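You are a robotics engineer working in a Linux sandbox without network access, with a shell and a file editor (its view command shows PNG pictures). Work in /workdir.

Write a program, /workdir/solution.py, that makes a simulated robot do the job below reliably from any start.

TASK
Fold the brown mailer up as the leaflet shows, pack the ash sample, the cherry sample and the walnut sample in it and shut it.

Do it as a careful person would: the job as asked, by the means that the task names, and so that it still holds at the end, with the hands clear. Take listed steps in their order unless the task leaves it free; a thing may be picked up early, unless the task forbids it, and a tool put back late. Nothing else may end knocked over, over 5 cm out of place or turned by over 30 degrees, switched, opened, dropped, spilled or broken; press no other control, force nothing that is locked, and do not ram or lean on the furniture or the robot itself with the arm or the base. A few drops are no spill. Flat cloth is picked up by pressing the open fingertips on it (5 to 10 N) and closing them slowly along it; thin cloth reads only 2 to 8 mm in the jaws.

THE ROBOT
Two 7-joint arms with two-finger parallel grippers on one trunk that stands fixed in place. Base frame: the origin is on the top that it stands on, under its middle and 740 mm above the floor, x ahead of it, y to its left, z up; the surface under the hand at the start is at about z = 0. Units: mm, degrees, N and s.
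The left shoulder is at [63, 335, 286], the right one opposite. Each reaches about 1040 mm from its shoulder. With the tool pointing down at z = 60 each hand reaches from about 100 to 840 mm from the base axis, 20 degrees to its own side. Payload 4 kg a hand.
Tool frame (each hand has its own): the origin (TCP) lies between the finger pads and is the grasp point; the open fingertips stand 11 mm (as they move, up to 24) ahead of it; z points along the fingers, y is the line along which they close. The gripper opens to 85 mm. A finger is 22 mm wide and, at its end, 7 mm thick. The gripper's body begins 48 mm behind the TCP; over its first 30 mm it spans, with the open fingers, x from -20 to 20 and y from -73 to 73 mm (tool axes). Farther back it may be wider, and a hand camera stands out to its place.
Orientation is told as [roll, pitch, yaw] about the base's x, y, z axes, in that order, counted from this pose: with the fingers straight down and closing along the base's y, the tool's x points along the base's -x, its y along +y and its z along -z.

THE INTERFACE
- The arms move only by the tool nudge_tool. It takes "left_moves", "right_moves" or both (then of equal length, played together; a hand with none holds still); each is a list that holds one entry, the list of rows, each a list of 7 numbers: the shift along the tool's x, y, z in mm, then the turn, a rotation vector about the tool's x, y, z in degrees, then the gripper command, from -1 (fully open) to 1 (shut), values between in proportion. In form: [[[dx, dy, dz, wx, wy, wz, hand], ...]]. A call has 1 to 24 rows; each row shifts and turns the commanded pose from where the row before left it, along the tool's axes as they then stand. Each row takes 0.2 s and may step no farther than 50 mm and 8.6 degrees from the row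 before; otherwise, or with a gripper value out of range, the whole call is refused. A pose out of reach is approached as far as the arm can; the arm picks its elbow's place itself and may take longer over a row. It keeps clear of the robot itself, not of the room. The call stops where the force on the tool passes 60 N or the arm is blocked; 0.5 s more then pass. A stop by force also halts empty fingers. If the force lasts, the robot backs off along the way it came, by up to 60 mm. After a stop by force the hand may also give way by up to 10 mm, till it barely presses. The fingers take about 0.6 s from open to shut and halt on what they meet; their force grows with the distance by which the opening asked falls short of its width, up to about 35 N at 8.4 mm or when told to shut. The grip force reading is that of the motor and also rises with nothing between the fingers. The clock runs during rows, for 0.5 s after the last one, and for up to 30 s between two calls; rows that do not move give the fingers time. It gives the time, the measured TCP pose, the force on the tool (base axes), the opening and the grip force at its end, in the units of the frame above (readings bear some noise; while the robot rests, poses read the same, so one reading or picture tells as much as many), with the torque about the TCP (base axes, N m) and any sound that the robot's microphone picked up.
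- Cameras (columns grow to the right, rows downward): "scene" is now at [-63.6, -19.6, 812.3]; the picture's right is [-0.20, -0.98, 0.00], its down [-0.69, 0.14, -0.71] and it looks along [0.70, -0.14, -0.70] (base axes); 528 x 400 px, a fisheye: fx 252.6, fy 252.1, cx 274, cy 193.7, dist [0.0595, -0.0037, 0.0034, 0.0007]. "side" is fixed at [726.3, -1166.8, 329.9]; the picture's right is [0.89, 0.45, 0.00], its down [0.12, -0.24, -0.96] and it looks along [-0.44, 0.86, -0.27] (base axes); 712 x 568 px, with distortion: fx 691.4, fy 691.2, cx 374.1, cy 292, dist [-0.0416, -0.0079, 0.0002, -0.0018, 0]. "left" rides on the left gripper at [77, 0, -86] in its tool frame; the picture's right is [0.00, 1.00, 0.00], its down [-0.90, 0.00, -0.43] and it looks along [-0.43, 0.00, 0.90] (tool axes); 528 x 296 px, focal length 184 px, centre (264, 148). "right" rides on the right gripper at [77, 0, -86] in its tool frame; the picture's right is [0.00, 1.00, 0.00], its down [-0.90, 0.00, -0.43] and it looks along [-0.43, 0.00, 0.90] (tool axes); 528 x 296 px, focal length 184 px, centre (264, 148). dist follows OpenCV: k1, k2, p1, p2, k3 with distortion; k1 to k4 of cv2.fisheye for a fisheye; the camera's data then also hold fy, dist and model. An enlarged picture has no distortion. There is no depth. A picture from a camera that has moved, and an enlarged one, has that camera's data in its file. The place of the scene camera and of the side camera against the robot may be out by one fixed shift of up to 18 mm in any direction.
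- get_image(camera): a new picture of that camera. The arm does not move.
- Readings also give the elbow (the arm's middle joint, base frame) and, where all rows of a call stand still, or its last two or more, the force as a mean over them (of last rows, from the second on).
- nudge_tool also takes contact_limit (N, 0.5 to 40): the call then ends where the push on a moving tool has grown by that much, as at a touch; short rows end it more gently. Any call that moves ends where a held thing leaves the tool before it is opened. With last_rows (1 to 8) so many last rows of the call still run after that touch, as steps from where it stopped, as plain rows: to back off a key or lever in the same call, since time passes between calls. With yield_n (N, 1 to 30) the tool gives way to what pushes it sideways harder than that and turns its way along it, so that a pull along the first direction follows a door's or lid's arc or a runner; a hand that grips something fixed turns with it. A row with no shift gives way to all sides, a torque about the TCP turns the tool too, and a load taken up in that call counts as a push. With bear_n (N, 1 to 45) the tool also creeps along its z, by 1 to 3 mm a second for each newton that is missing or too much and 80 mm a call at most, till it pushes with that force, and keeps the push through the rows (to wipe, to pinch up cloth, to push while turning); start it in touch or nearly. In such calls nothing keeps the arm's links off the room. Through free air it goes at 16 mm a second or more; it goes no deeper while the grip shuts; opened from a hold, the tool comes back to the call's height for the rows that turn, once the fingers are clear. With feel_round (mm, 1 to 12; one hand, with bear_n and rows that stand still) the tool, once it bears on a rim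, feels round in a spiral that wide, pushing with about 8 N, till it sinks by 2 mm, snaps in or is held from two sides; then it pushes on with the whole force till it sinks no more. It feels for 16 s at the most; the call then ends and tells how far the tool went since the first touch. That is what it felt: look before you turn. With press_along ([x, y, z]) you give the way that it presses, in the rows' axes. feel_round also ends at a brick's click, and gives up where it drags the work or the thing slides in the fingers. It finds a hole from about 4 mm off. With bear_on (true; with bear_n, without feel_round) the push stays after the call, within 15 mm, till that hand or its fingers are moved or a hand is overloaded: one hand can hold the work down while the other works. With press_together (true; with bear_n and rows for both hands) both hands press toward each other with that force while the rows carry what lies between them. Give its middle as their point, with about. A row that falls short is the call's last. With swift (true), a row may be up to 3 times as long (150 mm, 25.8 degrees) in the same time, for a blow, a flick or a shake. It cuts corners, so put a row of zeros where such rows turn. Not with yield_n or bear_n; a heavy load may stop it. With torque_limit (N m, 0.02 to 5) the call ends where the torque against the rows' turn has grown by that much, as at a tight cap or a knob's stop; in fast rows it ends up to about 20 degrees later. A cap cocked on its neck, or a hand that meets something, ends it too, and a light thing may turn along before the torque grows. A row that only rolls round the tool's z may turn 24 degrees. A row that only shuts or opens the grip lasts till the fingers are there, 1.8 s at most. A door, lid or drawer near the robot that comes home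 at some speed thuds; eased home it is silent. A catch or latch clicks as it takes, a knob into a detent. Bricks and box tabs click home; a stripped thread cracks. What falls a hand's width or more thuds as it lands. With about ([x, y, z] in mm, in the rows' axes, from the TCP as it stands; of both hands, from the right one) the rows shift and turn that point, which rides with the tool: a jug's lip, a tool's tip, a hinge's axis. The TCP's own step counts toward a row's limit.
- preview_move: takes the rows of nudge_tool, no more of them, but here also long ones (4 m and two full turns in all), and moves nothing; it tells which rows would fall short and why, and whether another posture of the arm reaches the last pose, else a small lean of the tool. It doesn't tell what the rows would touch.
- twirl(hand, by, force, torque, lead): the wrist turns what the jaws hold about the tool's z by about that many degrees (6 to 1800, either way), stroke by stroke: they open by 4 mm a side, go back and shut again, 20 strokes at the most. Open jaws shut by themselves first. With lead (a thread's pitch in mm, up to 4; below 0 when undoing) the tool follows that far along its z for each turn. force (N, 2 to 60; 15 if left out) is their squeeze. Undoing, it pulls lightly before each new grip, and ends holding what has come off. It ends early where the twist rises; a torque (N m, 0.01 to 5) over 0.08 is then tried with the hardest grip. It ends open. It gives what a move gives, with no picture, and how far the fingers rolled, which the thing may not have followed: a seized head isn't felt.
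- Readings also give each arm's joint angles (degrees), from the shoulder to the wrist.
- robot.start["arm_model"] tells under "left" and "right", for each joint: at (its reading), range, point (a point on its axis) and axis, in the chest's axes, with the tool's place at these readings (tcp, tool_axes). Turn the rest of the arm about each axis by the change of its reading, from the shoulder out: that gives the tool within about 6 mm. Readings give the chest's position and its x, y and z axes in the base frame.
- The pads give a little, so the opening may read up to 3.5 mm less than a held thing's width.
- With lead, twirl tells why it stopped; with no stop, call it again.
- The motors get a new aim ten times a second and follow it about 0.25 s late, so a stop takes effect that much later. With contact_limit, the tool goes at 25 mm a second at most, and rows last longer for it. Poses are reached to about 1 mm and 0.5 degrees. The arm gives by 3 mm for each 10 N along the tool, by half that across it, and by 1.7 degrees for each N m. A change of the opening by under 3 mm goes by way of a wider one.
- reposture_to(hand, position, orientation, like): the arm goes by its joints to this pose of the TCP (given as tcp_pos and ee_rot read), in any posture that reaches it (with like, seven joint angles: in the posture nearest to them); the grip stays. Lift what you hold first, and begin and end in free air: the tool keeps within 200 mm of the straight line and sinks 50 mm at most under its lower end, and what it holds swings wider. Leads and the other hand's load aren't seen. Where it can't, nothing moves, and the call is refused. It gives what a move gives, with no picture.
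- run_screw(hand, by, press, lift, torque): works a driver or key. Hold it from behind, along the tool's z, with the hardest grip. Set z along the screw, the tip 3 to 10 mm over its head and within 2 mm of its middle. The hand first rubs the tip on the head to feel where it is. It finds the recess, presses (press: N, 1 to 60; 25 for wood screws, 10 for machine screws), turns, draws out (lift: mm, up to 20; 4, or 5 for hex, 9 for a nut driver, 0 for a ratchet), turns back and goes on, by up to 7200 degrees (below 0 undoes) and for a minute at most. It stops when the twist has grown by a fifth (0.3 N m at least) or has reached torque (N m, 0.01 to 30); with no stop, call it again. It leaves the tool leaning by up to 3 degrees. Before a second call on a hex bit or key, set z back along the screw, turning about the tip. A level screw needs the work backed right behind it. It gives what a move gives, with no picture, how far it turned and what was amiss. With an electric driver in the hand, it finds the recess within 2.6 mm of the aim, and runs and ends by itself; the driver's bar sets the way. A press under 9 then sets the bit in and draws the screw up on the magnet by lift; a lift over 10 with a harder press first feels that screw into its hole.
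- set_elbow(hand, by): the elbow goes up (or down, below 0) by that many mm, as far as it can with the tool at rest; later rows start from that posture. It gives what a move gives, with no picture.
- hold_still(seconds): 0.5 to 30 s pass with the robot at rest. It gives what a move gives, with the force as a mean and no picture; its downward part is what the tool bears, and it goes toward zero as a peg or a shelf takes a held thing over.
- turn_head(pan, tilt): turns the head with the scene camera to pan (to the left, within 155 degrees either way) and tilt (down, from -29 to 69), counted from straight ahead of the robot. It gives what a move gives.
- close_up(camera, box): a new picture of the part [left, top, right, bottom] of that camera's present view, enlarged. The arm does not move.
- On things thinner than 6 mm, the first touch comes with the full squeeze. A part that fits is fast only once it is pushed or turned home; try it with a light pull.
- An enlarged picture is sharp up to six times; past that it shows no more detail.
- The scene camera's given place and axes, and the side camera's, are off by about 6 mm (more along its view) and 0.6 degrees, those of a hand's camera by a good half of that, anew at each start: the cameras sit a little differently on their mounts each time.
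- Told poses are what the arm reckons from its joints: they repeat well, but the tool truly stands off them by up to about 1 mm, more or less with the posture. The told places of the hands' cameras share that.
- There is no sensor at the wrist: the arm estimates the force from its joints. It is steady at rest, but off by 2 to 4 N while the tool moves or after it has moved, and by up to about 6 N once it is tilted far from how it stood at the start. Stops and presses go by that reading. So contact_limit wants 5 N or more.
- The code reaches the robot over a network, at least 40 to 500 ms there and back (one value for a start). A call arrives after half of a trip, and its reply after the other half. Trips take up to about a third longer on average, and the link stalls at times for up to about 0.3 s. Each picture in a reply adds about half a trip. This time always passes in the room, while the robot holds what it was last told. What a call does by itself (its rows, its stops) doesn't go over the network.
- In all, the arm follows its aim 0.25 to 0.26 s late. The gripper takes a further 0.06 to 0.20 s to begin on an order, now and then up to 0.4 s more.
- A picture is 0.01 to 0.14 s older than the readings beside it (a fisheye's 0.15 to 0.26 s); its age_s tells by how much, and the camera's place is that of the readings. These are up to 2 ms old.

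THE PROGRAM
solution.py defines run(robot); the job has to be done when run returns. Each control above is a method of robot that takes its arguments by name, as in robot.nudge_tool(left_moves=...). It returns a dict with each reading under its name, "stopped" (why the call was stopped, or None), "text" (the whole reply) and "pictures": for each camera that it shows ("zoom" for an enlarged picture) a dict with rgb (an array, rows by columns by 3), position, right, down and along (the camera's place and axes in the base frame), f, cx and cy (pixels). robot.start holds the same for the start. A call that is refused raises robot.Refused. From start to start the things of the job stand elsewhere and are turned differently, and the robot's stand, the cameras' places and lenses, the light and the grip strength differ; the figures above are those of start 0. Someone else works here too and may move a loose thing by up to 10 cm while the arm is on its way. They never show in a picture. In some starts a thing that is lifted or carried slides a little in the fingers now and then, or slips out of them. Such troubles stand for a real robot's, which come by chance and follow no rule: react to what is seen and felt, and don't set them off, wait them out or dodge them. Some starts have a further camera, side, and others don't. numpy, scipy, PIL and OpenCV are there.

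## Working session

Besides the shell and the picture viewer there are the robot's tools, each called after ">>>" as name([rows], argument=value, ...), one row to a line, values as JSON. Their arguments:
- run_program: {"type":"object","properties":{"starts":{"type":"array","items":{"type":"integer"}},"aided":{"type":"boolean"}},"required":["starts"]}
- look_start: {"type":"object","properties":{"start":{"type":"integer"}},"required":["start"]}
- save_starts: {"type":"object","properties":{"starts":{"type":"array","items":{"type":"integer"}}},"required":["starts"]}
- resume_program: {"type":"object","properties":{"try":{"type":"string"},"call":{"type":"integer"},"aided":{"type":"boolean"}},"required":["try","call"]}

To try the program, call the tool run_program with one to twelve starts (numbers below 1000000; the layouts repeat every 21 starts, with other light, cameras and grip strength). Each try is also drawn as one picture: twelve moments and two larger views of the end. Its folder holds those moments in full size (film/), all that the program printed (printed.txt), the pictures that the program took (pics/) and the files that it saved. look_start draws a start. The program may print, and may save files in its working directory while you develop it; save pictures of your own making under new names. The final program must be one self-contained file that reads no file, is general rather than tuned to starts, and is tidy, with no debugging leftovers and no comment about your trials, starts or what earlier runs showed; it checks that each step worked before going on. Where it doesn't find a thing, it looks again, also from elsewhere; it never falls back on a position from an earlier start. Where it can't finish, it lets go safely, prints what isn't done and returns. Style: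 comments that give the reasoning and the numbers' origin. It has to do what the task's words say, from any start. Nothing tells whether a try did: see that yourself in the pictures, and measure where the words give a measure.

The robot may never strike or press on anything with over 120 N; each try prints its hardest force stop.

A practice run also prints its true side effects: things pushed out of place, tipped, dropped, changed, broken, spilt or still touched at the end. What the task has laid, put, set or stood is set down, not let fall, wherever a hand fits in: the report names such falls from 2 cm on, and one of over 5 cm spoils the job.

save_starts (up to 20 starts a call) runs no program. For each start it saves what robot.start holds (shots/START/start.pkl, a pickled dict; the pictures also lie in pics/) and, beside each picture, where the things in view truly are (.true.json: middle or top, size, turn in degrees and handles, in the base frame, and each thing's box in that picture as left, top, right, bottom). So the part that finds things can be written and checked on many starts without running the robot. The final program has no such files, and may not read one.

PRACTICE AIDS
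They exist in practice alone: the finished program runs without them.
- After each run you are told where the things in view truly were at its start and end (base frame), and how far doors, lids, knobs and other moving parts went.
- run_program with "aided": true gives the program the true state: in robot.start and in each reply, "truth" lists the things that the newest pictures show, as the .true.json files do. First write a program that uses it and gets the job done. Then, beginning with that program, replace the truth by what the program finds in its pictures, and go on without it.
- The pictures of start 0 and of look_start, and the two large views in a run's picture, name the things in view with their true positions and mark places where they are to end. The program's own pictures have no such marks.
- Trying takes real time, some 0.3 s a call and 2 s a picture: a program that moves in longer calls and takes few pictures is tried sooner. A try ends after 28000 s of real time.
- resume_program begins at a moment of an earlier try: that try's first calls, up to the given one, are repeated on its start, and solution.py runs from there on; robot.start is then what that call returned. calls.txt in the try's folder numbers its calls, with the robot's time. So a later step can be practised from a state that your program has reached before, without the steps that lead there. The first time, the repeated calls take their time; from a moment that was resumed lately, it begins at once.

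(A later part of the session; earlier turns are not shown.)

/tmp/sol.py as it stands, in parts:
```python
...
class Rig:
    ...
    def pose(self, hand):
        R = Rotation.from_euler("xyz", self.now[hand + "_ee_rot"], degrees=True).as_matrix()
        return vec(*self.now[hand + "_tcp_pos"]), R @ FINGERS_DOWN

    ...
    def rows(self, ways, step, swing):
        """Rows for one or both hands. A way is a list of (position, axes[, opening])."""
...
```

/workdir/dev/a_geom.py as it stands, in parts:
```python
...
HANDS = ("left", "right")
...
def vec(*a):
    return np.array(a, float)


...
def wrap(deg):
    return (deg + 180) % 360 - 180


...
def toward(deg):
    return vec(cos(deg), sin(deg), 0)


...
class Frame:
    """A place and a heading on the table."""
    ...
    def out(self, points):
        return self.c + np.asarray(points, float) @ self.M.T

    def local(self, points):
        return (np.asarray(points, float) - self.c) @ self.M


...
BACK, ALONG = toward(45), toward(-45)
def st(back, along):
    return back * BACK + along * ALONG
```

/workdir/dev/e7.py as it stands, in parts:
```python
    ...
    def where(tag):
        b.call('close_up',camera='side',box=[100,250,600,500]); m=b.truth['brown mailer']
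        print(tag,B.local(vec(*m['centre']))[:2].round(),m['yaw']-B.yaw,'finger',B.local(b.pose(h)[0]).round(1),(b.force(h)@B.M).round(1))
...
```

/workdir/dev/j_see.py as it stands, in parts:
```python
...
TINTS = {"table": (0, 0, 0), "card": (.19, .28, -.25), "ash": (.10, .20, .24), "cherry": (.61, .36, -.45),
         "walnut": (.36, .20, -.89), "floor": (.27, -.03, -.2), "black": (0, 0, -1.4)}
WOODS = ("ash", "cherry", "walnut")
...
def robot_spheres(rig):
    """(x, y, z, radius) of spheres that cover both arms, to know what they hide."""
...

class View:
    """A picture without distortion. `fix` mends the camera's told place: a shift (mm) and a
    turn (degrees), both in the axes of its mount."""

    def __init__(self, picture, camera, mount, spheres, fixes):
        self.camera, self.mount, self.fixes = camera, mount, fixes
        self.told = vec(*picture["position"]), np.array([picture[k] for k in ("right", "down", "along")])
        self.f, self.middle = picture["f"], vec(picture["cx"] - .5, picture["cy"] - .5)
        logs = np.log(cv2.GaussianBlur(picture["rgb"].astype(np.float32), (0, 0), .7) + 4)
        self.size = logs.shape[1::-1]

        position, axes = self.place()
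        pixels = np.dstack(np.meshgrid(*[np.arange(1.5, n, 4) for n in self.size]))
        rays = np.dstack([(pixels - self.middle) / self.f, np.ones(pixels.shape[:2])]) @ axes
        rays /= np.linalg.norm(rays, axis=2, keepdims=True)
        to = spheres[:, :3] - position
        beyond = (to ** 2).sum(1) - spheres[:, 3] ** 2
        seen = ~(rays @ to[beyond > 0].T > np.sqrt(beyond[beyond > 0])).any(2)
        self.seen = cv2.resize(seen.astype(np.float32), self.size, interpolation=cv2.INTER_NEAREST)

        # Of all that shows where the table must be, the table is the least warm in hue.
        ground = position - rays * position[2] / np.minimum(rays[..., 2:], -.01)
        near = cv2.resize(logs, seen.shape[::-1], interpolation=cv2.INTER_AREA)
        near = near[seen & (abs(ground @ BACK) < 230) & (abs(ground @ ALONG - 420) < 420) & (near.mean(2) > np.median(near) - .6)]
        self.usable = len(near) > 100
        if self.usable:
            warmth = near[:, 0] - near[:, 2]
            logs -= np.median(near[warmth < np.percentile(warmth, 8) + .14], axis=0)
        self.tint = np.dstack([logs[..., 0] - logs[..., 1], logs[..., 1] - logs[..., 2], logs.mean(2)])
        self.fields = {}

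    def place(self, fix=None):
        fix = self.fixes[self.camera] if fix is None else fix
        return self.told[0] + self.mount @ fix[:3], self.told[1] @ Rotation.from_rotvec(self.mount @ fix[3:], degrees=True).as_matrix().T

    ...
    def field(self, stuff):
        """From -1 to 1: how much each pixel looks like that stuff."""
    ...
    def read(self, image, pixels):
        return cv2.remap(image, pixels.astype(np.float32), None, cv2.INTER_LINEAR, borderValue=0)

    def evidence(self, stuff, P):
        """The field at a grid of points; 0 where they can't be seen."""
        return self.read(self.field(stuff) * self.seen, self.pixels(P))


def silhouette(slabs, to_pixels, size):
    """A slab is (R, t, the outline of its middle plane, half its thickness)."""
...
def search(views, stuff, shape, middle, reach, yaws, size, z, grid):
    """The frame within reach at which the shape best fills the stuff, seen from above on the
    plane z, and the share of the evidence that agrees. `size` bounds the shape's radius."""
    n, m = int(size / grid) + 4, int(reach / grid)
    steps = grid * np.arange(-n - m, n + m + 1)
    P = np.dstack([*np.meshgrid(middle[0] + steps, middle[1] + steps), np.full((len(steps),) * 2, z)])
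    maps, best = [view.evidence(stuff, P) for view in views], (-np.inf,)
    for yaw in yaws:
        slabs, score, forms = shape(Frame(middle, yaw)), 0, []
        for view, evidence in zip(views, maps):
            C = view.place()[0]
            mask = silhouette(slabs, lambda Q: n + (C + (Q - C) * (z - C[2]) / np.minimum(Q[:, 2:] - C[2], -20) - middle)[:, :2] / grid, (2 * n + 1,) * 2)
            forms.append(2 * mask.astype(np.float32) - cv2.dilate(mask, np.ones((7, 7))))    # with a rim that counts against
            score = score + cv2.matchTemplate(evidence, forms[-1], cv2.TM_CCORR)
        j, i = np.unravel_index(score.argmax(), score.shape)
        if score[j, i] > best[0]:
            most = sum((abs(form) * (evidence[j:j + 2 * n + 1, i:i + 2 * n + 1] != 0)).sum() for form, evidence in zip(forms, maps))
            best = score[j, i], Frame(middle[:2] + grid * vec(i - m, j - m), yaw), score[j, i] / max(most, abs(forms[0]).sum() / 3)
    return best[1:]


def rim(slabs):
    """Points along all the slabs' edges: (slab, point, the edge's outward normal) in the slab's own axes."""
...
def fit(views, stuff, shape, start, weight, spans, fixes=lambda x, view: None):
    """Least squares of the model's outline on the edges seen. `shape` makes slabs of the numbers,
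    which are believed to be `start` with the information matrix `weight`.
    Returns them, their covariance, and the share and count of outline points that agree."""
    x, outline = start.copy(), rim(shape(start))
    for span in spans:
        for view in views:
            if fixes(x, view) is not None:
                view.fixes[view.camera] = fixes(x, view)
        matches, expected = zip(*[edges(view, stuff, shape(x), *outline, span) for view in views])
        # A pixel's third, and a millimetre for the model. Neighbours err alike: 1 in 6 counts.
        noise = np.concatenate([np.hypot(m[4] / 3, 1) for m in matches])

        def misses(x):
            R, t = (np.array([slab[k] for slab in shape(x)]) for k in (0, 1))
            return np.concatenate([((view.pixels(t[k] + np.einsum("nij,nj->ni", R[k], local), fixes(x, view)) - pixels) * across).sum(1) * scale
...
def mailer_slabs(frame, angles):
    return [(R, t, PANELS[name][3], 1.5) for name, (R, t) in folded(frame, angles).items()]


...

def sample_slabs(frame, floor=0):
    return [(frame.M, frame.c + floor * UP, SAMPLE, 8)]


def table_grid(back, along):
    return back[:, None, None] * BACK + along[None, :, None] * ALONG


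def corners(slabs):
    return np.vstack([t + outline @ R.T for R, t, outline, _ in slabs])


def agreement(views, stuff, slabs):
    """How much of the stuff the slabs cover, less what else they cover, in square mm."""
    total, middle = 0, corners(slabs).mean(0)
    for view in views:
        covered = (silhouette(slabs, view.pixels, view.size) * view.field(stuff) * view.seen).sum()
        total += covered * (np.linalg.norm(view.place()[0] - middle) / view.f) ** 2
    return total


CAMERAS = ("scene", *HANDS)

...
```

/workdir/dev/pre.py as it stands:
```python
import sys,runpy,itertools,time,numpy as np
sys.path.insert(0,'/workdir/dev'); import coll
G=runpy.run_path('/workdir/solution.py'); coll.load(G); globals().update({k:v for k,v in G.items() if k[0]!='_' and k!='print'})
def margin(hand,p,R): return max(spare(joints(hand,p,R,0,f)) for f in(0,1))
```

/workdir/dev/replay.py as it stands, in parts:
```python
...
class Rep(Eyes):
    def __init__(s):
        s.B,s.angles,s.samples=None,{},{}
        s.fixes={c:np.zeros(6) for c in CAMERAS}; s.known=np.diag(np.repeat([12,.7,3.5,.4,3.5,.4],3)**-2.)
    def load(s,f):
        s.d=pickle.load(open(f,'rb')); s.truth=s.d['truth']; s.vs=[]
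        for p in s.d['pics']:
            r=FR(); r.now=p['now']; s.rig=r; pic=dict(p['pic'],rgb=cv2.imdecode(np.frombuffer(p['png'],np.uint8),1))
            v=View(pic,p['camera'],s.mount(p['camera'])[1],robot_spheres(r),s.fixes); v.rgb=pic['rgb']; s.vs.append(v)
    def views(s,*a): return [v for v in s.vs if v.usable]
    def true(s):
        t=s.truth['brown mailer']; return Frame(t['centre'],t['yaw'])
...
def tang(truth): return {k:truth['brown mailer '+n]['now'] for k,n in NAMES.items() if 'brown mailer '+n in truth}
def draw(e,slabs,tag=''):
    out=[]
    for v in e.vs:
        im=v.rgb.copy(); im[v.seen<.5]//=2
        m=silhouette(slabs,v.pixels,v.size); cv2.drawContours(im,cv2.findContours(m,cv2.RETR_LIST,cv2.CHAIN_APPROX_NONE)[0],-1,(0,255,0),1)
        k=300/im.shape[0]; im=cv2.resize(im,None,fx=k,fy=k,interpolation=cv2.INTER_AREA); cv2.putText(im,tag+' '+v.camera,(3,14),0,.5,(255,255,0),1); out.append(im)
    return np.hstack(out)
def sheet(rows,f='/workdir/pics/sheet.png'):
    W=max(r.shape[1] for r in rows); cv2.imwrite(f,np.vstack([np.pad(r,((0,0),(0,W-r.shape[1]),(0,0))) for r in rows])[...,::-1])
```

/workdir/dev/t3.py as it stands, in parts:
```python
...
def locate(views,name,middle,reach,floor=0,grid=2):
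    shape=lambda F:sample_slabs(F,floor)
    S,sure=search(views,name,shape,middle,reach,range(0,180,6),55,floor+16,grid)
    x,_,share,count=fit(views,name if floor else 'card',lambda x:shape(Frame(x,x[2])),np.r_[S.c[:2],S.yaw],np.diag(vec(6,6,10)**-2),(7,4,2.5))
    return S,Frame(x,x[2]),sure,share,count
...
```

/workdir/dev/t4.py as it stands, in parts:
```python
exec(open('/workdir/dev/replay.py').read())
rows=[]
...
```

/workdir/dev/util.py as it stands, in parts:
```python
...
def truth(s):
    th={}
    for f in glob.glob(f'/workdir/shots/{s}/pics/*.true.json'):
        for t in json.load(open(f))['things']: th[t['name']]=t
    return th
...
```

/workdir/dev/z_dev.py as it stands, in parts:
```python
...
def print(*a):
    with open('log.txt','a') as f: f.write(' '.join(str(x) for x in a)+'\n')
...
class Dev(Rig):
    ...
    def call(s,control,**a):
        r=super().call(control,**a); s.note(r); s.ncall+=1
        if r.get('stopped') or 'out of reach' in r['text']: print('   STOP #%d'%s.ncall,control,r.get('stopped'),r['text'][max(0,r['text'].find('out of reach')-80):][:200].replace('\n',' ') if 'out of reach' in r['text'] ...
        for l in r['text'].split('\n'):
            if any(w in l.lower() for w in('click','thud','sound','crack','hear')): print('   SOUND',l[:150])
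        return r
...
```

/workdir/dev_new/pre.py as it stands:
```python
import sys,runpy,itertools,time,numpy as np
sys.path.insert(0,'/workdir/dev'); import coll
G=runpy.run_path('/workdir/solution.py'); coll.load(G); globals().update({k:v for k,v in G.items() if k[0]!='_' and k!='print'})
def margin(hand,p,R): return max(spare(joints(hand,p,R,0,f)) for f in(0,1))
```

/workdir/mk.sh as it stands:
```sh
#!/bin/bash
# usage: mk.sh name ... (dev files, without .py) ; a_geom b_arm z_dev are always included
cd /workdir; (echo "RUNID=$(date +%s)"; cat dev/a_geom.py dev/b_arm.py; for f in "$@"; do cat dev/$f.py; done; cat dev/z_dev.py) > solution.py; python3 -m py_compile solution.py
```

View /workdir/pics/sheet.png

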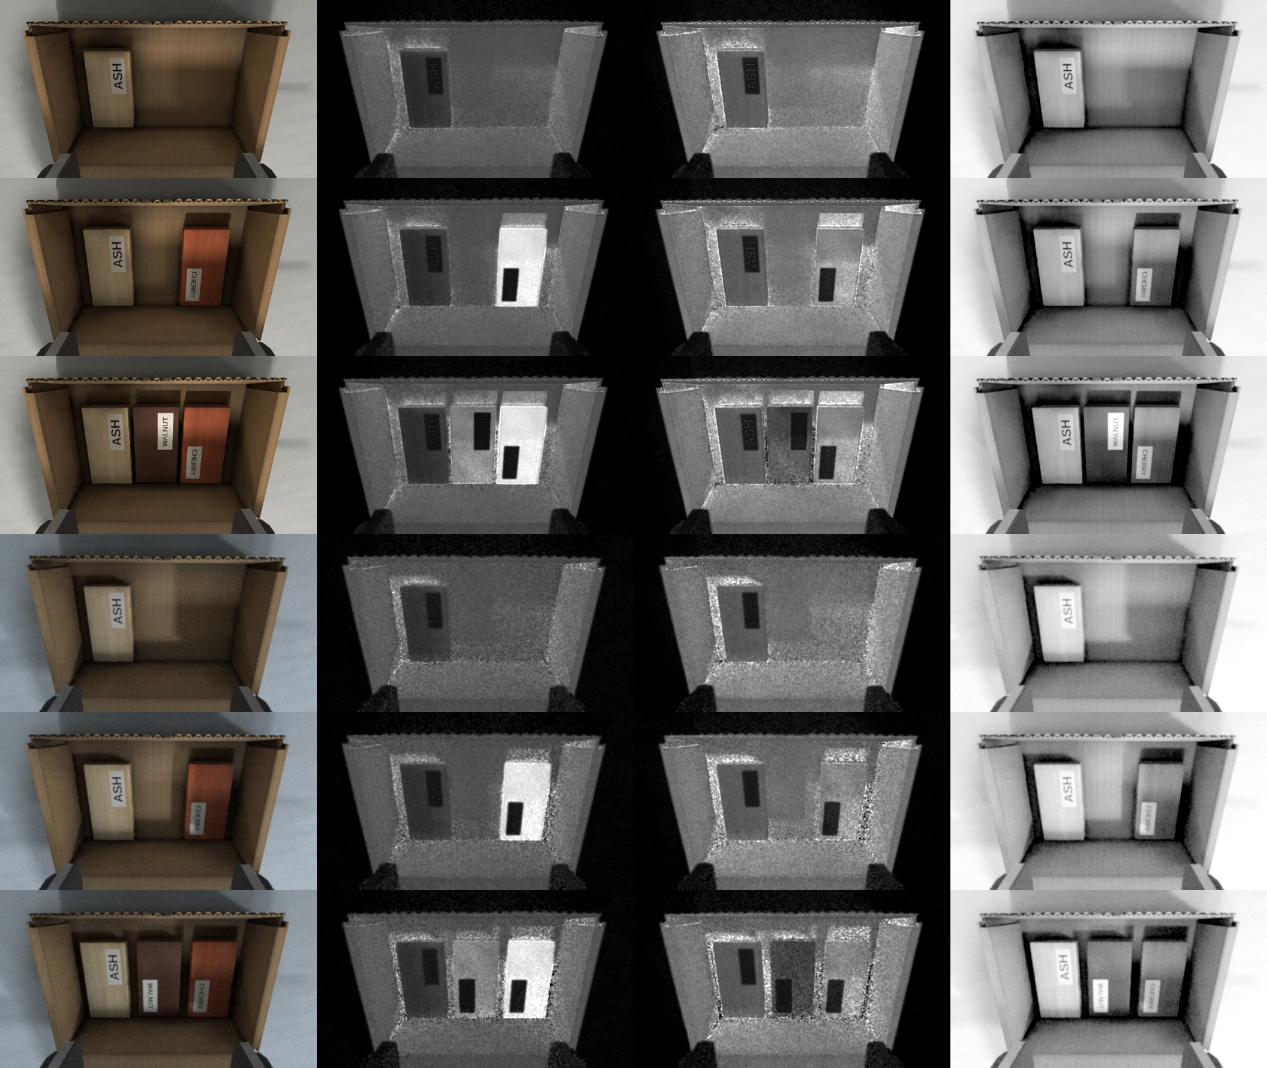

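```bash
cd /workdir && python3 - <<'E'
s=open('dev/j_see.py').read()
s=s.replace('''    def __init__(self, picture, camera, mount, spheres, fixes):''','''    def __init__(self, picture, camera, mount, spheres, fixes, table):''')
s=s.replace('''        near = cv2.resize(logs, seen.shape[::-1], interpolation=cv2.INTER_AREA)
''','''        self.over_table = cv2.resize(table.holds(ground).astype(np.float32), self.size)
        near = cv2.resize(logs, seen.shape[::-1], interpolation=cv2.INTER_AREA)
''')
s=s.replace('''    def evidence(self, stuff, P):
        """The field at a grid of points; 0 where they can't be seen."""
        return self.read(self.field(stuff) * self.seen, self.pixels(P))
''','''    def trusted(self, stuff):
        """The field, but 0 behind the arms. Off the table there is other card and wood
        (pallets, the leaflet's pictures), so there it only tells where the stuff is not."""
        return np.minimum(self.field(stuff), self.over_table) * self.seen

    def evidence(self, stuff, P):
        return self.read(self.trusted(stuff), self.pixels(P))
''')
s=s.replace('''class View:''','''class Table:
    """The free part of the table: from its front edge to the leaflet's foot, and along to its end."""

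    def __init__(self, front=-320, leaflet=400, end=1100):    # ample, until they have been seen
        self.front, self.leaflet, self.end = front, leaflet, end

    def holds(self, P):
        return (P @ BACK > self.front) & (P @ BACK < self.leaflet) & (P @ ALONG < self.end) & (P @ ALONG > 0)


def table_grid(back, along):
    return back[:, None, None] * BACK + along[None, :, None] * ALONG


def survey_table(views):
    """Finds the table's edges where its grey ends, and the leaflet's foot as the nearest long
    straight step up in brightness."""
    def edge(steps, grid):
        greyness = np.percentile(sum(view.evidence("table", grid) for view in views), 75, axis=1)
        return steps[np.cumsum(np.sign(greyness)).argmax()]

    back, along = np.arange(-150, -360, -4.), np.arange(600, 1100, 4.)
    end = edge(along, table_grid(np.arange(-220, 0, 4.), along).swapaxes(0, 1))
    front = edge(back, table_grid(back, np.arange(560, end - 20, 4.)))

    back, along, best = np.arange(140, 340, 2.), np.arange(140, 760, 6.), (0, None)
    for slant in np.arange(-.15, .15, .01):
        grid, rise = table_grid(back, along) + slant * (along - 450)[:, None] * BACK, 0
        for view in views:
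            pixels = view.pixels(grid)
            bright, plain = view.read(view.tint[..., 2], pixels), view.read(view.seen * (view.field("card") < 0), pixels) > .99
            rise = np.maximum(rise, np.clip(bright[4:] - bright[:-4], 0, .2) * plain[4:] * plain[:-4])
        row = np.convolve(rise.mean(1), [1, 1, 1], "same").argmax()
        best = max(best, (rise[row].mean(), back[row + 2] - abs(slant) * 200))
    return Table(front, best[1] if best[0] > .07 else 400, end)


class View:''')
a=s.index('def table_grid(back, along):',s.index('def sample_slabs')); b=s.index('def corners(')
s=s[:a]+s[b:]
s=s.replace('''covered = (silhouette(slabs, view.pixels, view.size) * view.field(stuff) * view.seen).sum()''','''covered = (silhouette(slabs, view.pixels, view.size) * view.trusted(stuff)).sum()''')
a=s.index('CAMERAS = ')
s=s[:a]+'''def locate(views, name, middle, reach, floor=0, grid=2):
    """A sample that lies flat at that height within reach of the middle, or None. Its wood tells
    which it is; against the table, its whole outline then tells exactly where."""
    S, sure = search(views, name, lambda F: sample_slabs(F, floor), middle, reach, range(0, 180, 6), 55, floor + 16, grid)
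    x, _, share, _ = fit(views, name if floor else "card", lambda x: sample_slabs(Frame(x, x[2]), floor),
                         np.r_[S.c[:2], S.yaw], np.diag(vec(6, 6, 10) ** -2), (7, 4, 2.5))
    print('    locate', name, 'sure %.2f share %.2f' % (sure, share)) #dev
    return (Frame(x, x[2]) if share > .5 else S) if sure > .45 else None


CAMERAS = ("scene", *HANDS)
SIDE = ("outer", "top", "inner")


class Eyes:
    """What is known of the mailer, the samples, the table and the cameras themselves."""

    def __init__(self, rig):
        self.rig, self.B, self.angles, self.samples, self.table = rig, None, {}, {}, Table()
        # The cameras' mends, and their information matrix: the errors that the interface gives.
        self.fixes = {camera: np.zeros(6) for camera in CAMERAS}
        self.known = np.diag(np.repeat([12, .7, 3.5, .4, 3.5, .4], 3) ** -2.)
        rig.call("turn_head", pan=-38, tilt=55)
        self.lenses = {"scene": rig.call("get_image", camera="scene")["pictures"]["scene"],
                       **{hand: rig.robot.start["pictures"][hand] for hand in HANDS}}
        self.homes = {camera: self.mount(camera) for camera in CAMERAS}

    def mount(self, camera):
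        return self.rig.pose(camera) if camera in HANDS else (np.zeros(3), np.eye(3))

    def window(self, camera, points):
        """The part of the camera's picture that holds the points."""
        lens, (p0, R0), (p, R) = self.lenses[camera], self.homes[camera], self.mount(camera)
        d = (p0 + (points - p) @ R @ R0.T - lens["position"]) @ np.array([lens[k] for k in ("right", "down", "along")]).T
        slope, size = d[:, :2] / np.maximum(d[:, 2:], 1), np.array(lens["rgb"].shape[1::-1])
        if lens.get("model") == "fisheye":
            r = np.linalg.norm(slope, axis=1, keepdims=True)
            slope *= np.arctan(r) * (1 + lens["dist"][0] * np.arctan(r) ** 2) / r
        pixels = np.clip(vec(lens["cx"], lens["cy"]) + lens["f"] * slope, 0, size)
        low, high = np.floor(pixels.min(0)), np.ceil(pixels.max(0))
        return [int(n) for n in (*low, *high)] if (high - low).min() > 24 else None

    def view(self, camera, points=None, margin=0):
        """A list of one picture, enlarged to the points and a margin round them if they are given;
        it is empty if that camera cannot show them."""
        if points is None:
            picture = self.rig.call("get_image", camera=camera)["pictures"][camera]
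        else:
            box = self.window(camera, np.vstack([points + margin * toward(a) for a in range(0, 360, 45)]))
            if box is None:
                return []
            picture = self.rig.call("close_up", camera=camera, box=box)["pictures"]["zoom"]
        self.rig.keep(camera, picture) #dev
        view = View(picture, camera, self.mount(camera)[1], robot_spheres(self.rig), self.fixes, self.table)
        return [view] if view.usable else []

    def views(self, points, margin):
        return self.view("scene", points, margin) + self.view("left") + self.view("right")

    def blank(self, guess=None):
        """Finds the flat blank. Being large and well known, it also tells how the cameras truly sit."""
        def shape(F):
            return mailer_slabs(F, {})

        views = self.views(corners(shape(guess)), 45) if guess else self.views(st(0, 440)[None], 450)
        fixes = np.array([self.fixes[camera] for camera in CAMERAS])
        start, shifted = guess, fixes.copy()
        if guess is None:
            start, _ = search(views, "card", shape, st(0, 440), 250, range(0, 360, 5), 340, 3, 6)
            if self.B is None and len(views) == 3:    # the scene camera may be 3 cm out at first
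                by_scene, start = (search(some, "card", shape, start.c, 40, start.yaw + np.arange(-6, 7, 2), 340, 3, 4)[0]
                                   for some in (views[:1], views[1:]))
                shifted[0, :3] += start.c - by_scene.c
        x, covariance, share, count = fit(views, "card", lambda x: shape(Frame(x, x[2])), np.r_[start.c[:2], start.yaw, shifted.ravel()],
                                          block_diag(np.eye(3) / 20 ** 2, self.known), (14, 8, 4, 3),
                                          lambda x, view: x[3:].reshape(3, 6)[CAMERAS.index(view.camera)])
        self.report = share, count, np.sqrt(np.diag(covariance)[:3]) #dev
        if share < .65 or count < 100:    # a true fit has nine tenths of some 300 points
            self.fixes.update(zip(CAMERAS, fixes))
            return self.blank() if guess else None
        self.fixes.update(zip(CAMERAS, x[3:].reshape(3, 6)))
        self.B, self.known, self.latest = Frame(x, x[2]), np.linalg.inv(covariance[3:, 3:]), views
        return self.B

    def settle(self, views, B, angles, changed):
        """Fits the mailer's place and the angles of its free panels; returns the agreement too."""
        locked = any(name[0] == "top" and angle > 60 for name, angle in angles.items())
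        held = ("front", "back") if locked else ()
        loose = [name for name, angle in angles.items()
                 if name not in held and name[0] not in SIDE and not (name[0].endswith("ear") and angle > 45)]
        spread = np.r_[8, 8, 4, [8 if name in changed else 2.5 for name in loose]]

        def parts(x):
            return Frame(x, x[2]), {**angles, **dict(zip(loose, x[3:]))}

        x, covariance, share, count = fit(views, "card", lambda x: mailer_slabs(*parts(x)), np.r_[B.c[:2], B.yaw, [angles[name] for name in loose]],
                                 np.diag(spread ** -2.), (14, 12, 7, 4, 3))
        self.report = share, count, np.sqrt(np.diag(covariance)[:3]) #dev
        return share * (count > 60), *parts(x)

    def mailer(self, guess=None, changed=None):
        """Finds the mailer near the guess, or None. `changed` holds the angles that the last step
        should have left; self.angles then tells those that it did leave."""
        guess, changed, before = guess or self.B, changed or {}, self.angles
        hoped = {**before, **changed}
        points = corners(mailer_slabs(guess, hoped) + mailer_slabs(guess, before))
        views = self.views(points, 45)
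        share, B, _ = self.settle(views, guess, hoped, {})
        if share < .6:    # it has been moved, or the step went wrong
            views = self.view("scene", points, 150) + views
            far = [view for view in views if view.place()[0][2] > 280]
            starts = [(F, angles) for angles in (hoped, before) for F in
                      (guess, search(far, "card", lambda F: mailer_slabs(F, angles), guess.c, 130, guess.yaw + np.arange(-40, 41, 4), 400, 40, 5)[0])]
            B = max((self.settle(views, F, angles, {}) for F, angles in starts), key=lambda result: result[0])[1]
        # How far did the step get, as a whole and then panel by panel? A panel that the outline
        # does not show counts as done: 600 square mm, a sixth of an ear, must speak against it.
        angles = hoped
        for names in [changed] + [[name] for name in changed]:
            options = {k: {**angles, **{name: before.get(name, 0) * (1 - k) + changed[name] * k for name in names}}
                       for k in np.arange(0, 1.25, .1)}
            angles = options[max(options, key=lambda k: agreement(views, "card", mailer_slabs(B, options[k])) - 600 * abs(1 - k) ** .5)]
        share, B, angles = self.settle(views, B, angles, changed)
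        if share < .5:
            return None
        self.B, self.angles = B, angles
        return B

    def sample(self, name, reach):
        """Looks closely for a sample near where it was last seen."""
        middle = self.samples[name].c
        S = locate(self.view("right", middle[None], reach + 50), name, middle, reach)
        self.samples[name] = S or self.samples[name]
        return S

    def seek(self, name, views):
        """Looks for a sample all over the table, then closely at the likeliest place."""
        self.samples[name], _ = search(views, name, sample_slabs, st(0, 600), 380, range(0, 180, 15), 55, 16, 5)
        return self.sample(name, 30)

    def contents(self):
        """{name: place} of the samples that lie in the open box, seen from above it."""
        opening = self.B.out([(u, v, 70) for u, v in ((-93, -63), (93, -63), (93, 63), (-93, 63))])
        views = self.view("right", opening, 25)
        for view in views:    # the light in there is dim and brown: tell the tints against the card
            inside = cv2.fillConvexPoly(np.zeros_like(view.seen), view.pixels(opening).astype(np.int32), 1)
            view.tint -= np.median(view.tint[inside * view.seen > 0], axis=0) - TINTS["card"]
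            view.over_table = inside
        return {name: S for name in WOODS if (S := locate(views, name, self.B.c, 80, 3))}
'''
s=s.replace('''    maps, best = [view.evidence(stuff, P) for view in views], (-np.inf,)
''','''    maps, best = [view.evidence(stuff, P) for view in views], (-np.inf, Frame(middle, 0), 0)
''').replace("    for yaw in yaws:\n        slabs, score","    for yaw in yaws if views else ():\n        slabs, score")
s=s.replace('''    x, outline = start.copy(), rim(shape(start))
''','''    x, outline = start.copy(), rim(shape(start))
    if not views:
        return x, np.linalg.inv(weight), 0, 0
''')
open('dev/j_see.py','w').write(s)
s=open('dev/replay.py').read()
s=s.replace("s.B,s.angles,s.samples=None,{},{}","s.B,s.angles,s.samples,s.table=None,{},{},Table()").replace("robot_spheres(r),s.fixes)","robot_spheres(r),s.fixes,s.table)")
s=s.replace("    def views(s,*a): return [v for v in s.vs if v.usable]","""    def view(s,camera,points=None,margin=0):
        c=[v for v in s.vs if v.camera==camera and v.usable]
        return c[-1:] if points is not None else c[:1]""")
open('dev/replay.py','w').write(s)
E
sed -i 's/^SIDE = .*//' dev/k_job.py
cat > dev/t1.py <<'E'
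exec(open('/workdir/dev/replay.py').read())
locate.__globals__['print']=print
def CH(tag,n):
    side=-1 if n==0 else 1
    return {'front':{'front':85,('front ear',1):-7,('front ear',-1):-7},'back':{'back':83,'lid':-39,'tuck':24,('back ear',1):-26,('back ear',-1):-26},
     'ear':{('back ear',side):90,'back':80 if n==0 else 84},'ears':{('front ear',side):90,'front':79 if n==0 else 84},'rolled':{('outer',side):90,('top',side):10,('inner',side):127},
     'locked':{('top',side):85,('inner',side):95,'front':84,'back':84},'started':{('wing',-1):51,'lid':-38},'wing':{('wing',-1):90,'lid':-8},'started2':{('wing',1):51,'lid':-15},
     'wing2':{('wing',1):89,'lid':-8},'tuck':{'tuck':53,'lid':-20},'end':{'lid':95,'tuck':84}}.get(tag,{})
import copy
for run in sys.argv[1:]:
    if not run.startswith('runs'): continue
    e=Rep(); seen={}; rows=[]; print(run); rng=np.random.default_rng(0); al=[]; worst=0
    for f in sorted(glob.glob(run+'/v*.pkl')):
        tag=os.path.basename(f)[4:-4]
        if tag.startswith('sample'): continue
        n=seen.get(tag,0); seen[tag]=n+1; ch=CH(tag,n)
        if ch and tag!='locked':   # the same claim on the picture before the step
            keep=e.B,e.angles; B=e.mailer(e.B,ch); k=next(iter(ch)); print(f'     false claim {tag}: {k} {keep[1].get(k,0):.0f} -> ',B and round(e.angles[k]),'%.2f'%e.report[0]); e.B,e.angles=keep
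        e.load(f); T=e.true(); t0=time.time()
        G_=Frame(T.c+rng.normal(size=3)*float(os.environ.get('N',3)),T.yaw+rng.normal()*float(os.environ.get('N',3))/3)
        if tag in('first','second','third','parked','stroke','station'): B=e.blank(None if tag=='first' else G_)
        else: B=e.mailer(G_,ch)
        if tag in('first','second','third'): al+=e.vs
        if tag=='third':
            e.table=survey_table(al); t=e.truth['leaflet']; print('  table',vars(e.table),'leaflet s',round(vec(*t['centre'])@BACK-96.5),t['yaw'])
        if B is None: print(tag,'LOST',e.report); continue
        ta=tang(e.truth); d=T.local(B.c); bad=' '.join(f"{k}:{a-ta[k]:.0f}" for k,a in e.angles.items() if k in ta and abs(a-ta[k])>3.5 and k[0] not in('top','inner') and not(tag=='back' and k==('back ear',1)))
        if bad or abs(d[:2]).max()>2 or e.report[0]<.75: print(f'{tag:12s} {d[0]:5.1f} {d[1]:5.1f} {wrap(B.yaw-T.yaw):5.1f} q {e.report[0]:.2f} {e.report[1]:4d} sd',e.report[2],f'{time.time()-t0:.1f}s',bad)
        if tag=='packed': print({k:T.local(S.c).round().tolist() for k,S in e.contents().items()})
        if tag+str(n) in sys.argv: rows.append(draw(e,mailer_slabs(B,e.angles),tag))
    if rows: sheet(rows)
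E
./mk.sh c_blank h_model d_steer f_prim g_fold i_shut j_see k_job y_stub; timeout 550 python3 dev/t1.py runs/051_start{9,16,10,2} runs/048_start{15,13,1}
```

```text
runs/051_start9
  table {'front': np.float64(-278.0), 'leaflet': np.float64(242.00000000000003), 'end': np.float64(952.0)} leaflet s 244 -45.0
     false claim front: front 0 ->  2 0.92
     false claim back: back 0 ->  1 0.90
back          -0.1   0.2   0.6 q 0.75  250 sd [0.6 0.4 0.1] 0.6s back:-42 lid:23 tuck:-25 ('back ear', -1):16
held          -0.6  -0.1  -0.3 q 0.71  178 sd [0.5 0.4 0.1] 0.3s back:-39 lid:24 tuck:-25 ('back ear', -1):16
     false claim ear: ('back ear', -1) -11 ->  -8 0.70
ear           -0.2   0.5  -0.4 q 0.69  190 sd [0.5 0.4 0.1] 0.4s back:-43 lid:23 tuck:-25 ('back ear', -1):-70
     false claim ears: ('front ear', -1) -6 ->  -6 0.70
ears          -0.2   0.2  -0.4 q 0.72  194 sd [0.5 0.4 0.1] 0.4s back:-43 lid:23 tuck:-25 ('back ear', -1):-70
     false claim rolled: ('outer', -1) 0 ->  0 0.72
rolled         0.6   0.3  -0.2 q 0.78  189 sd [0.4 0.4 0.1] 0.5s back:-43 lid:23 tuck:-25 ('back ear', -1):-71
locked         0.2  -0.1   0.2 q 0.74  213 sd [0.4 0.3 0.1] 0.5s back:-49 lid:23 tuck:-25 ('back ear', -1):-70
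station2      -0.9   0.4   0.0 q 0.63  255 sd [0.3 0.3 0.1] 0.3s back:-49 lid:24 tuck:-25 ('back ear', -1):-70
held2         -0.6   1.2  -0.2 q 0.55  217 sd [0.4 0.4 0.2] 1.0s back:-49 lid:24 tuck:-25 ('back ear', -1):-70
     false claim ear: ('back ear', 1) -27 ->  -30 0.65
ear           -0.9   0.1  -0.2 q 0.68  154 sd [0.5 0.5 0.2] 0.4s back:10 lid:24 tuck:-25 ('back ear', -1):-70
     false claim ears: ('front ear', 1) -8 ->  -8 0.58
ears          -0.8  -0.6   0.5 q 0.61  180 sd [0.4 0.5 0.2] 0.3s back:10 lid:24 tuck:-25 ('back ear', -1):-70
     false claim rolled: ('outer', 1) 0 ->  0 0.58
rolled LOST (np.float64(0.44129554655870445), np.int64(109), array([0.6, 0.4, 0.3]))
locked LOST (np.float64(0.2909698996655518), np.int64(87), array([0.5, 0.6, 0.3]))
open LOST (np.float64(0.404099560761347), np.int64(276), array([0.4, 0.3, 0.2]))
over LOST (np.float64(0.30914826498422715), np.int64(196), array([0.4, 0.4, 0.2]))
packed LOST (np.float64(0.32547169811320753), np.int64(207), array([0.4, 0.3, 0.2]))
over LOST (np.float64(0.3141524105754277), np.int64(202), array([0.4, 0.4, 0.2]))
packed LOST (np.float64(0.325434439178515), np.int64(206), array([0.4, 0.3, 0.2]))
over LOST (np.float64(0.3109375), np.int64(199), array([0.4, 0.4, 0.2]))
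packed LOST (np.float64(0.32701421800947866), np.int64(207), array([0.4, 0.3, 0.2]))
taken LOST (np.float64(0.3373860182370821), np.int64(222), array([0.4, 0.5, 0.3]))
slid LOST (np.float64(0.3323615160349854), np.int64(228), array([0.4, 0.5, 0.2]))
     false claim started: ('wing', -1) 0 ->  None 0.48
started LOST (np.float64(0.4847457627118644), np.int64(286), array([0.5, 0.4, 0.2]))
     false claim wing: ('wing', -1) 0 ->  None 0.28
wing          -0.6   0.3  -0.1 q 0.52  372 sd [0.3 0.6 0.2] 1.1s back:9 lid:-15 tuck:-25 ('back ear', -1):-74 ('wing', -1):4
loose          0.1   0.5  -0.1 q 0.66  317 sd [0.4 0.3 0.2] 0.2s back:9 lid:-17 tuck:-25 ('back ear', -1):-75 ('wing', -1):4
taken2         0.3   0.1   0.0 q 0.65  241 sd [0.4 0.5 0.2] 0.3s back:9 lid:-18 tuck:-25 ('back ear', -1):-75 ('wing', -1):4
wingstation    3.0  -0.9   0.4 q 0.52  273 sd [0.8 0.9 0.2] 1.1s back:9 lid:-19 tuck:-25 ('back ear', -1):-75 ('wing', -1):5
     false claim started2: ('wing', 1) 0 ->  0 0.64
started2      -1.3  -1.2   0.3 q 0.58  267 sd [0.4 0.5 0.2] 1.2s back:9 lid:-14 tuck:-25 ('back ear', -1):-75 ('wing', -1):5 ('wing', 1):-4
     false claim wing2: ('wing', 1) 48 ->  89 0.55
wing2          1.9  -1.3   0.1 q 0.60  318 sd [0.5 0.8 0.2] 1.1s back:9 lid:-4 tuck:-25 ('back ear', -1):-75 ('wing', -1):5 ('wing', 1):16
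station3       2.4  -0.4  -0.1 q 0.53  340 sd [0.3 0.6 0.2] 1.0s back:9 lid:-5 tuck:-25 ('back ear', -1):-75 ('wing', -1):5 ('wing', 1):18
before         1.5  -0.2  -0.2 q 0.54  427 sd [0.3 0.4 0.2] 1.1s back:9 lid:-5 tuck:-24 ('back ear', -1):-75 ('wing', -1):5 ('wing', 1):19
anchored      -0.9   0.2   0.5 q 0.51  337 sd [0.3 0.6 0.2] 1.1s back:9 lid:-5 tuck:-24 ('back ear', -1):-75 ('wing', -1):5 ('wing', 1):20
     false claim tuck: tuck 2 ->  39 0.65
tuck          -1.1   0.5  -0.0 q 0.61  261 sd [0.3 0.4 0.2] 0.4s back:9 lid:-14 tuck:-8 ('back ear', -1):-75 ('wing', -1):7 ('wing', 1):20
     false claim end: lid -32 ->  -35 0.67
end           -0.4  -0.9   0.4 q 0.57  394 sd [0.2 0.4 0.2] 1.2s back:9 lid:25 ('back ear', -1):-75 ('wing', -1):8 ('wing', 1):18
runs/051_start16
  table {'front': np.float64(-274.0), 'leaflet': np.float64(227.99999999999997), 'end': np.float64(952.0)} leaflet s 237 -41.0
     false claim front: front 0 ->  1 0.92
     false claim back: back 0 ->  0 0.88
back          -0.9  -0.7  -0.1 q 0.72  259 sd [0.5 0.4 0.1] 0.5s back:-50 lid:19 tuck:-25 ('back ear', -1):19
held          -1.5   0.1  -0.1 q 0.68  176 sd [0.5 0.4 0.1] 0.3s back:-49 lid:19 tuck:-25 ('back ear', -1):20
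     false claim ear: ('back ear', -1) -9 ->  -13 0.69
ear           -0.4   0.0  -0.2 q 0.66  198 sd [0.5 0.4 0.1] 0.4s back:-48 lid:19 tuck:-25 ('back ear', -1):-70
     false claim ears: ('front ear', -1) -5 ->  -5 0.67
ears          -0.6  -0.4  -0.2 q 0.76  215 sd [0.5 0.4 0.1] 0.3s back:-49 lid:19 tuck:-25 ('back ear', -1):-70
     false claim rolled: ('outer', -1) 0 ->  0 0.76
rolled        -0.1  -1.1   0.0 q 0.75  176 sd [0.4 0.5 0.1] 0.4s back:-49 lid:19 tuck:-25 ('back ear', -1):-71
locked         0.3  -0.1  -0.1 q 0.76  218 sd [0.4 0.4 0.1] 0.5s back:-61 lid:19 tuck:-25 ('back ear', -1):-70
station2      -0.3  -0.1  -0.3 q 0.65  250 sd [0.6 0.4 0.2] 0.2s back:-61 lid:19 tuck:-25 ('back ear', -1):-70
held2         -0.1   0.7  -0.2 q 0.53  208 sd [0.7 0.6 0.2] 1.0s back:-61 lid:19 tuck:-25 ('back ear', -1):-70
     false claim ear: ('back ear', 1) -26 ->  -29 0.72
ear           -0.7   1.1  -0.3 q 0.64  166 sd [0.7 0.6 0.2] 0.4s back:16 lid:19 tuck:-25 ('back ear', -1):-70
     false claim ears: ('front ear', 1) -7 ->  -7 0.60
ears          -1.0  -0.5   0.1 q 0.68  220 sd [0.4 0.4 0.1] 0.4s back:15 lid:19 tuck:-25 ('back ear', -1):-70
     false claim rolled: ('outer', 1) 0 ->  0 0.63
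rolled        -0.2  -1.1   0.3 q 0.53  152 sd [0.4 0.5 0.3] 1.1s back:15 lid:19 tuck:-25 ('back ear', -1):-70
locked        -1.1   0.8   0.1 q 0.73  119 sd [0.5 0.4 0.2] 0.4s lid:19 tuck:-25 ('back ear', -1):-70
open          -0.1  -0.0   0.3 q 0.85  334 sd [0.3 0.3 0.2] 0.2s lid:7 tuck:-25 ('back ear', -1):-70
over           0.4  -0.8   0.5 q 0.88  299 sd [0.3 0.3 0.2] 0.2s lid:5 tuck:-25 ('back ear', -1):-70
packed         0.4  -0.8   0.4 q 0.88  303 sd [0.3 0.3 0.2] 0.3s lid:5 tuck:-25 ('back ear', -1):-70
    locate ash sure 0.81 share 0.78
    locate cherry sure 0.27 share 0.00
    locate walnut sure 0.27 share 0.00
{'ash': [54.0, 10.0, 0.0]}
over          -0.1  -0.5   0.3 q 0.88  308 sd [0.3 0.3 0.2] 0.2s lid:5 tuck:-25 ('back ear', -1):-70
packed         0.2  -0.6   0.4 q 0.89  303 sd [0.3 0.3 0.2] 0.2s lid:5 tuck:-25 ('back ear', -1):-70
    locate ash sure 0.48 share 0.78
    locate cherry sure 0.91 share 1.00
    locate walnut sure 0.27 share 0.00
{'ash': [53.0, 10.0, 0.0], 'cherry': [-57.0, 6.0, 0.0]}
over           0.2  -0.6   0.4 q 0.88  297 sd [0.3 0.3 0.2] 0.2s lid:5 tuck:-25 ('back ear', -1):-70
packed         0.4  -0.7   0.4 q 0.89  303 sd [0.3 0.3 0.2] 0.2s lid:5 tuck:-25 ('back ear', -1):-70
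    locate ash sure 0.84 share 0.81
    locate cherry sure 0.90 share 0.94
    locate walnut sure 0.15 share 0.11
{'ash': [59.0, 9.0, 0.0], 'cherry': [-60.0, 6.0, 0.0]}
taken         -0.1  -0.8   0.2 q 0.81  282 sd [0.4 0.4 0.2] 0.2s lid:5 tuck:-25 ('back ear', -1):-70
slid          -0.9  -0.9   0.1 q 0.83  295 sd [0.4 0.3 0.2] 0.2s lid:5 tuck:-25 ('back ear', -1):-70
     false claim started: ('wing', -1) 0 ->  1 0.83
started       -0.8  -1.1  -0.0 q 0.83  310 sd [0.4 0.3 0.2] 0.4s lid:5 tuck:-25 ('back ear', -1):-70
     false claim wing: ('wing', -1) 52 ->  53 0.84
wing          -0.0   0.2   0.2 q 0.79  349 sd [0.3 0.4 0.2] 0.4s back:-4 lid:6 tuck:-25 ('back ear', -1):-70
loose          0.4  -0.2   0.2 q 0.83  424 sd [0.3 0.2 0.2] 0.3s back:-4 lid:6 tuck:-25 ('back ear', -1):-70
taken2         0.1   0.2   0.1 q 0.89  319 sd [0.3 0.3 0.2] 0.2s back:-4 lid:6 tuck:-25 ('back ear', -1):-70
wingstation    1.3  -0.8   0.3 q 0.78  328 sd [0.3 0.5 0.2] 0.2s back:-4 lid:11 tuck:-23 ('back ear', -1):-70
     false claim started2: ('wing', 1) 0 ->  -2 0.79
started2       0.8   0.0   0.2 q 0.86  349 sd [0.3 0.3 0.2] 0.4s back:-4 lid:6 tuck:-23 ('back ear', -1):-70
     false claim wing2: ('wing', 1) 53 ->  89 0.85
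wing2          1.8  -0.9   0.7 q 0.77  307 sd [0.3 0.5 0.2] 0.4s back:-4 lid:6 tuck:-23 ('back ear', -1):-70
station3      -1.0  -0.8   0.1 q 0.78  386 sd [0.3 0.3 0.2] 0.3s back:-4 lid:10 tuck:-19 ('back ear', -1):-70
before         0.0   0.3  -0.0 q 0.79  468 sd [0.3 0.3 0.2] 0.3s back:-4 lid:8 tuck:-12 ('back ear', -1):-70
anchored      -0.4   0.7  -0.4 q 0.79  392 sd [0.3 0.3 0.2] 0.3s back:-4 lid:8 tuck:-9 ('back ear', -1):-70
     false claim tuck: tuck 16 ->  20 0.83
tuck          -0.1   0.0  -0.6 q 0.78  338 sd [0.3 0.3 0.2] 0.4s back:-4 lid:6 tuck:-4 ('back ear', -1):-70
     false claim end: lid -12 ->  116 0.64
end            0.5  -0.2   0.3 q 0.75  375 sd [0.3 0.3 0.2] 0.4s back:-4 lid:26 ('back ear', -1):-70
runs/051_start10
first          4.5   2.6  -0.9 q 0.94  392 sd [3.  2.8 0.3] 0.6s 
  table {'front': np.float64(-330.0), 'leaflet': np.float64(228.0), 'end': np.float64(952.0)} leaflet s 237 -49.0
     false claim front: front 0 ->  1 0.93
     false claim back: back 0 ->  1 0.90
back          -1.4  -1.7   0.3 q 0.76  270 sd [0.6 0.4 0.1] 0.6s back:-51 lid:32 tuck:-24 ('back ear', -1):15
held          -1.3  -0.8   0.3 q 0.70  188 sd [0.6 0.4 0.1] 0.3s back:-49 lid:32 tuck:-24 ('back ear', -1):16
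     false claim ear: ('back ear', -1) -7 ->  -8 0.69
ear           -0.6  -0.4  -0.8 q 0.71  213 sd [0.5 0.4 0.1] 0.4s back:-49 lid:32 tuck:-24 ('back ear', -1):-68
     false claim ears: ('front ear', -1) -7 ->  -7 0.71
ears          -0.7  -0.8  -0.7 q 0.82  228 sd [0.5 0.4 0.1] 0.4s back:-49 lid:32 tuck:-24 ('back ear', -1):-68
     false claim rolled: ('outer', -1) 0 ->  0 0.82
rolled        -0.3  -0.9  -0.8 q 0.79  185 sd [0.4 0.4 0.1] 0.4s back:-49 lid:32 tuck:-24 ('back ear', -1):-68
locked         1.3   0.1  -0.8 q 0.68  175 sd [0.4 0.3 0.1] 0.5s back:-56 lid:32 tuck:-24 ('back ear', -1):-68
station2       0.3  -0.3  -0.7 q 0.54  280 sd [0.4 0.3 0.1] 1.1s back:-56 lid:32 tuck:-24 ('back ear', -1):-67
held2         -0.5   0.3  -0.7 q 0.50  188 sd [0.4 0.5 0.2] 1.0s back:-56 lid:32 tuck:-24 ('back ear', 1):-4 ('back ear', -1):-67
     false claim ear: ('back ear', 1) -27 ->  5 0.68
ear           -0.5   0.6  -0.4 q 0.61  146 sd [0.5 0.5 0.2] 0.4s back:11 lid:32 tuck:-24 ('back ear', -1):-67
     false claim ears: ('front ear', 1) -6 ->  -6 0.58
ears          -0.9  -0.3  -0.4 q 0.62  184 sd [0.3 0.4 0.2] 0.4s back:11 lid:32 tuck:-24 ('back ear', -1):-67
     false claim rolled: ('outer', 1) 0 ->  0 0.61
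rolled         0.0   0.7  -0.5 q 0.57  102 sd [0.4 0.5 0.2] 0.4s back:11 lid:32 tuck:-24 ('back ear', -1):-67
runs/051_start2
first          1.3  -4.2   0.8 q 0.95  431 sd [2.8 3.  0.3] 0.6s 
  table {'front': np.float64(-274.0), 'leaflet': np.float64(239.99999999999997), 'end': np.float64(752.0)} leaflet s 244 -44.0
     false claim front: front 0 ->  2 0.94
     false claim back: back 0 ->  1 0.89
back           0.5   1.0  -0.3 q 0.75  251 sd [0.5 0.4 0.1] 0.5s back:-39 lid:26 tuck:-11 ('back ear', -1):17
held           0.9   0.8   0.0 q 0.68  189 sd [0.6 0.4 0.1] 0.3s back:-39 lid:26 tuck:-11 ('back ear', -1):15
     false claim ear: ('back ear', -1) -12 ->  -12 0.67
ear            1.3   0.8  -0.0 q 0.67  207 sd [0.6 0.4 0.1] 0.4s back:-42 lid:26 tuck:-11 ('back ear', -1):-71
     false claim ears: ('front ear', -1) -5 ->  -5 0.67
ears           1.1   1.2  -0.1 q 0.78  225 sd [0.5 0.4 0.1] 0.4s back:-42 lid:26 tuck:-11 ('back ear', -1):-71
     false claim rolled: ('outer', -1) 0 ->  0 0.78
rolled         0.9   0.8  -0.1 q 0.76  187 sd [0.5 0.4 0.1] 0.4s back:-42 lid:26 tuck:-11 ('back ear', -1):-71
runs/048_start15
  table {'front': np.float64(-274.0), 'leaflet': np.float64(241.99999999999997), 'end': np.float64(852.0)} leaflet s 242 -44.0
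     false claim front: front 0 ->  2 0.94
     false claim back: back 0 ->  1 0.90
back          -0.3  -1.0   0.9 q 0.65  213 sd [0.6 0.5 0.2] 0.6s back:-57 lid:32 tuck:-25 ('back ear', -1):18
held          -0.9   1.1  -0.4 q 0.50  192 sd [0.5 0.4 0.1] 1.0s back:-55 lid:32 tuck:-25 ('back ear', -1):19
     false claim ear: ('back ear', -1) -9 ->  -8 0.51
ear           -0.8   0.4  -0.5 q 0.53  151 sd [0.6 0.4 0.1] 0.4s back:-56 lid:32 tuck:-25 ('back ear', -1):-69
     false claim ears: ('front ear', -1) -7 ->  -7 0.54
ears          -0.2  -1.0   0.3 q 0.69  195 sd [0.6 0.5 0.2] 0.4s back:-56 lid:32 tuck:-25 ('back ear', -1):-69
     false claim rolled: ('outer', -1) 0 ->  0 0.69
rolled        -0.3  -1.6  -0.0 q 0.65  119 sd [0.5 0.5 0.2] 0.4s back:-56 lid:32 tuck:-25 ('back ear', -1):-70
runs/048_start13
first          1.3   2.6   0.4 q 0.97  355 sd [3.  3.  0.3] 0.6s 
  table {'front': np.float64(-274.0), 'leaflet': np.float64(215.99999999999997), 'end': np.float64(948.0)} leaflet s 229 -42.0
     false claim front: front 0 ->  1 0.90
     false claim back: back 0 ->  2 0.89
back          -0.6  -0.4  -0.3 q 0.74  243 sd [0.6 0.4 0.1] 0.5s back:-42 lid:23 tuck:-14 ('back ear', -1):18
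held          -0.1   0.1  -0.2 q 0.70  176 sd [0.6 0.4 0.1] 0.3s back:-38 lid:24 tuck:-14 ('back ear', -1):18
     false claim ear: ('back ear', -1) -9 ->  -9 0.70
ear            1.3   0.8  -0.3 q 0.70  192 sd [0.5 0.4 0.1] 0.4s back:-40 lid:24 tuck:-14 ('back ear', -1):-69
     false claim ears: ('front ear', -1) -6 ->  -6 0.71
ears           0.4   0.5  -0.3 q 0.80  205 sd [0.5 0.4 0.1] 0.4s back:-40 lid:24 tuck:-14 ('back ear', -1):-69
     false claim rolled: ('outer', -1) 0 ->  0 0.80
rolled        -0.2   0.6  -0.3 q 0.72  134 sd [0.5 0.4 0.2] 0.4s back:-41 lid:24 tuck:-14 ('back ear', -1):-69
runs/048_start1
first          0.6   5.0   0.3 q 0.92  374 sd [2.9 2.9 0.3] 0.6s 
  table {'front': np.float64(-274.0), 'leaflet': np.float64(243.99999999999997), 'end': np.float64(952.0)} leaflet s 241 -43.0
     false claim front: front 0 ->  2 0.92
     false claim back: back 0 ->  2 0.91
back          -1.7  -0.6  -0.3 q 0.75  243 sd [0.6 0.4 0.1] 0.5s back:-37 lid:21 tuck:-14 ('back ear', -1):16
held          -0.5   0.1  -0.3 q 0.70  177 sd [0.6 0.4 0.1] 0.3s back:-36 lid:21 tuck:-14 ('back ear', 1):-12 ('back ear', -1):17
     false claim ear: ('back ear', -1) -9 ->  -13 0.70
ear           -0.3   0.7  -0.3 q 0.73  188 sd [0.6 0.4 0.1] 0.4s back:-29 lid:21 tuck:-13 ('back ear', 1):-12 ('back ear', -1):-68
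     false claim ears: ('front ear', -1) -7 ->  -7 0.73
ears          -0.4   0.1  -0.2 q 0.81  216 sd [0.5 0.4 0.1] 0.4s back:-29 lid:21 tuck:-13 ('back ear', 1):-12 ('back ear', -1):-68
     false claim rolled: ('outer', -1) 0 ->  0 0.80
rolled        -0.2  -0.4  -0.1 q 0.74  137 sd [0.5 0.5 0.2] 0.4s back:-29 lid:21 tuck:-13 ('back ear', 1):-13 ('back ear', -1):-69
```

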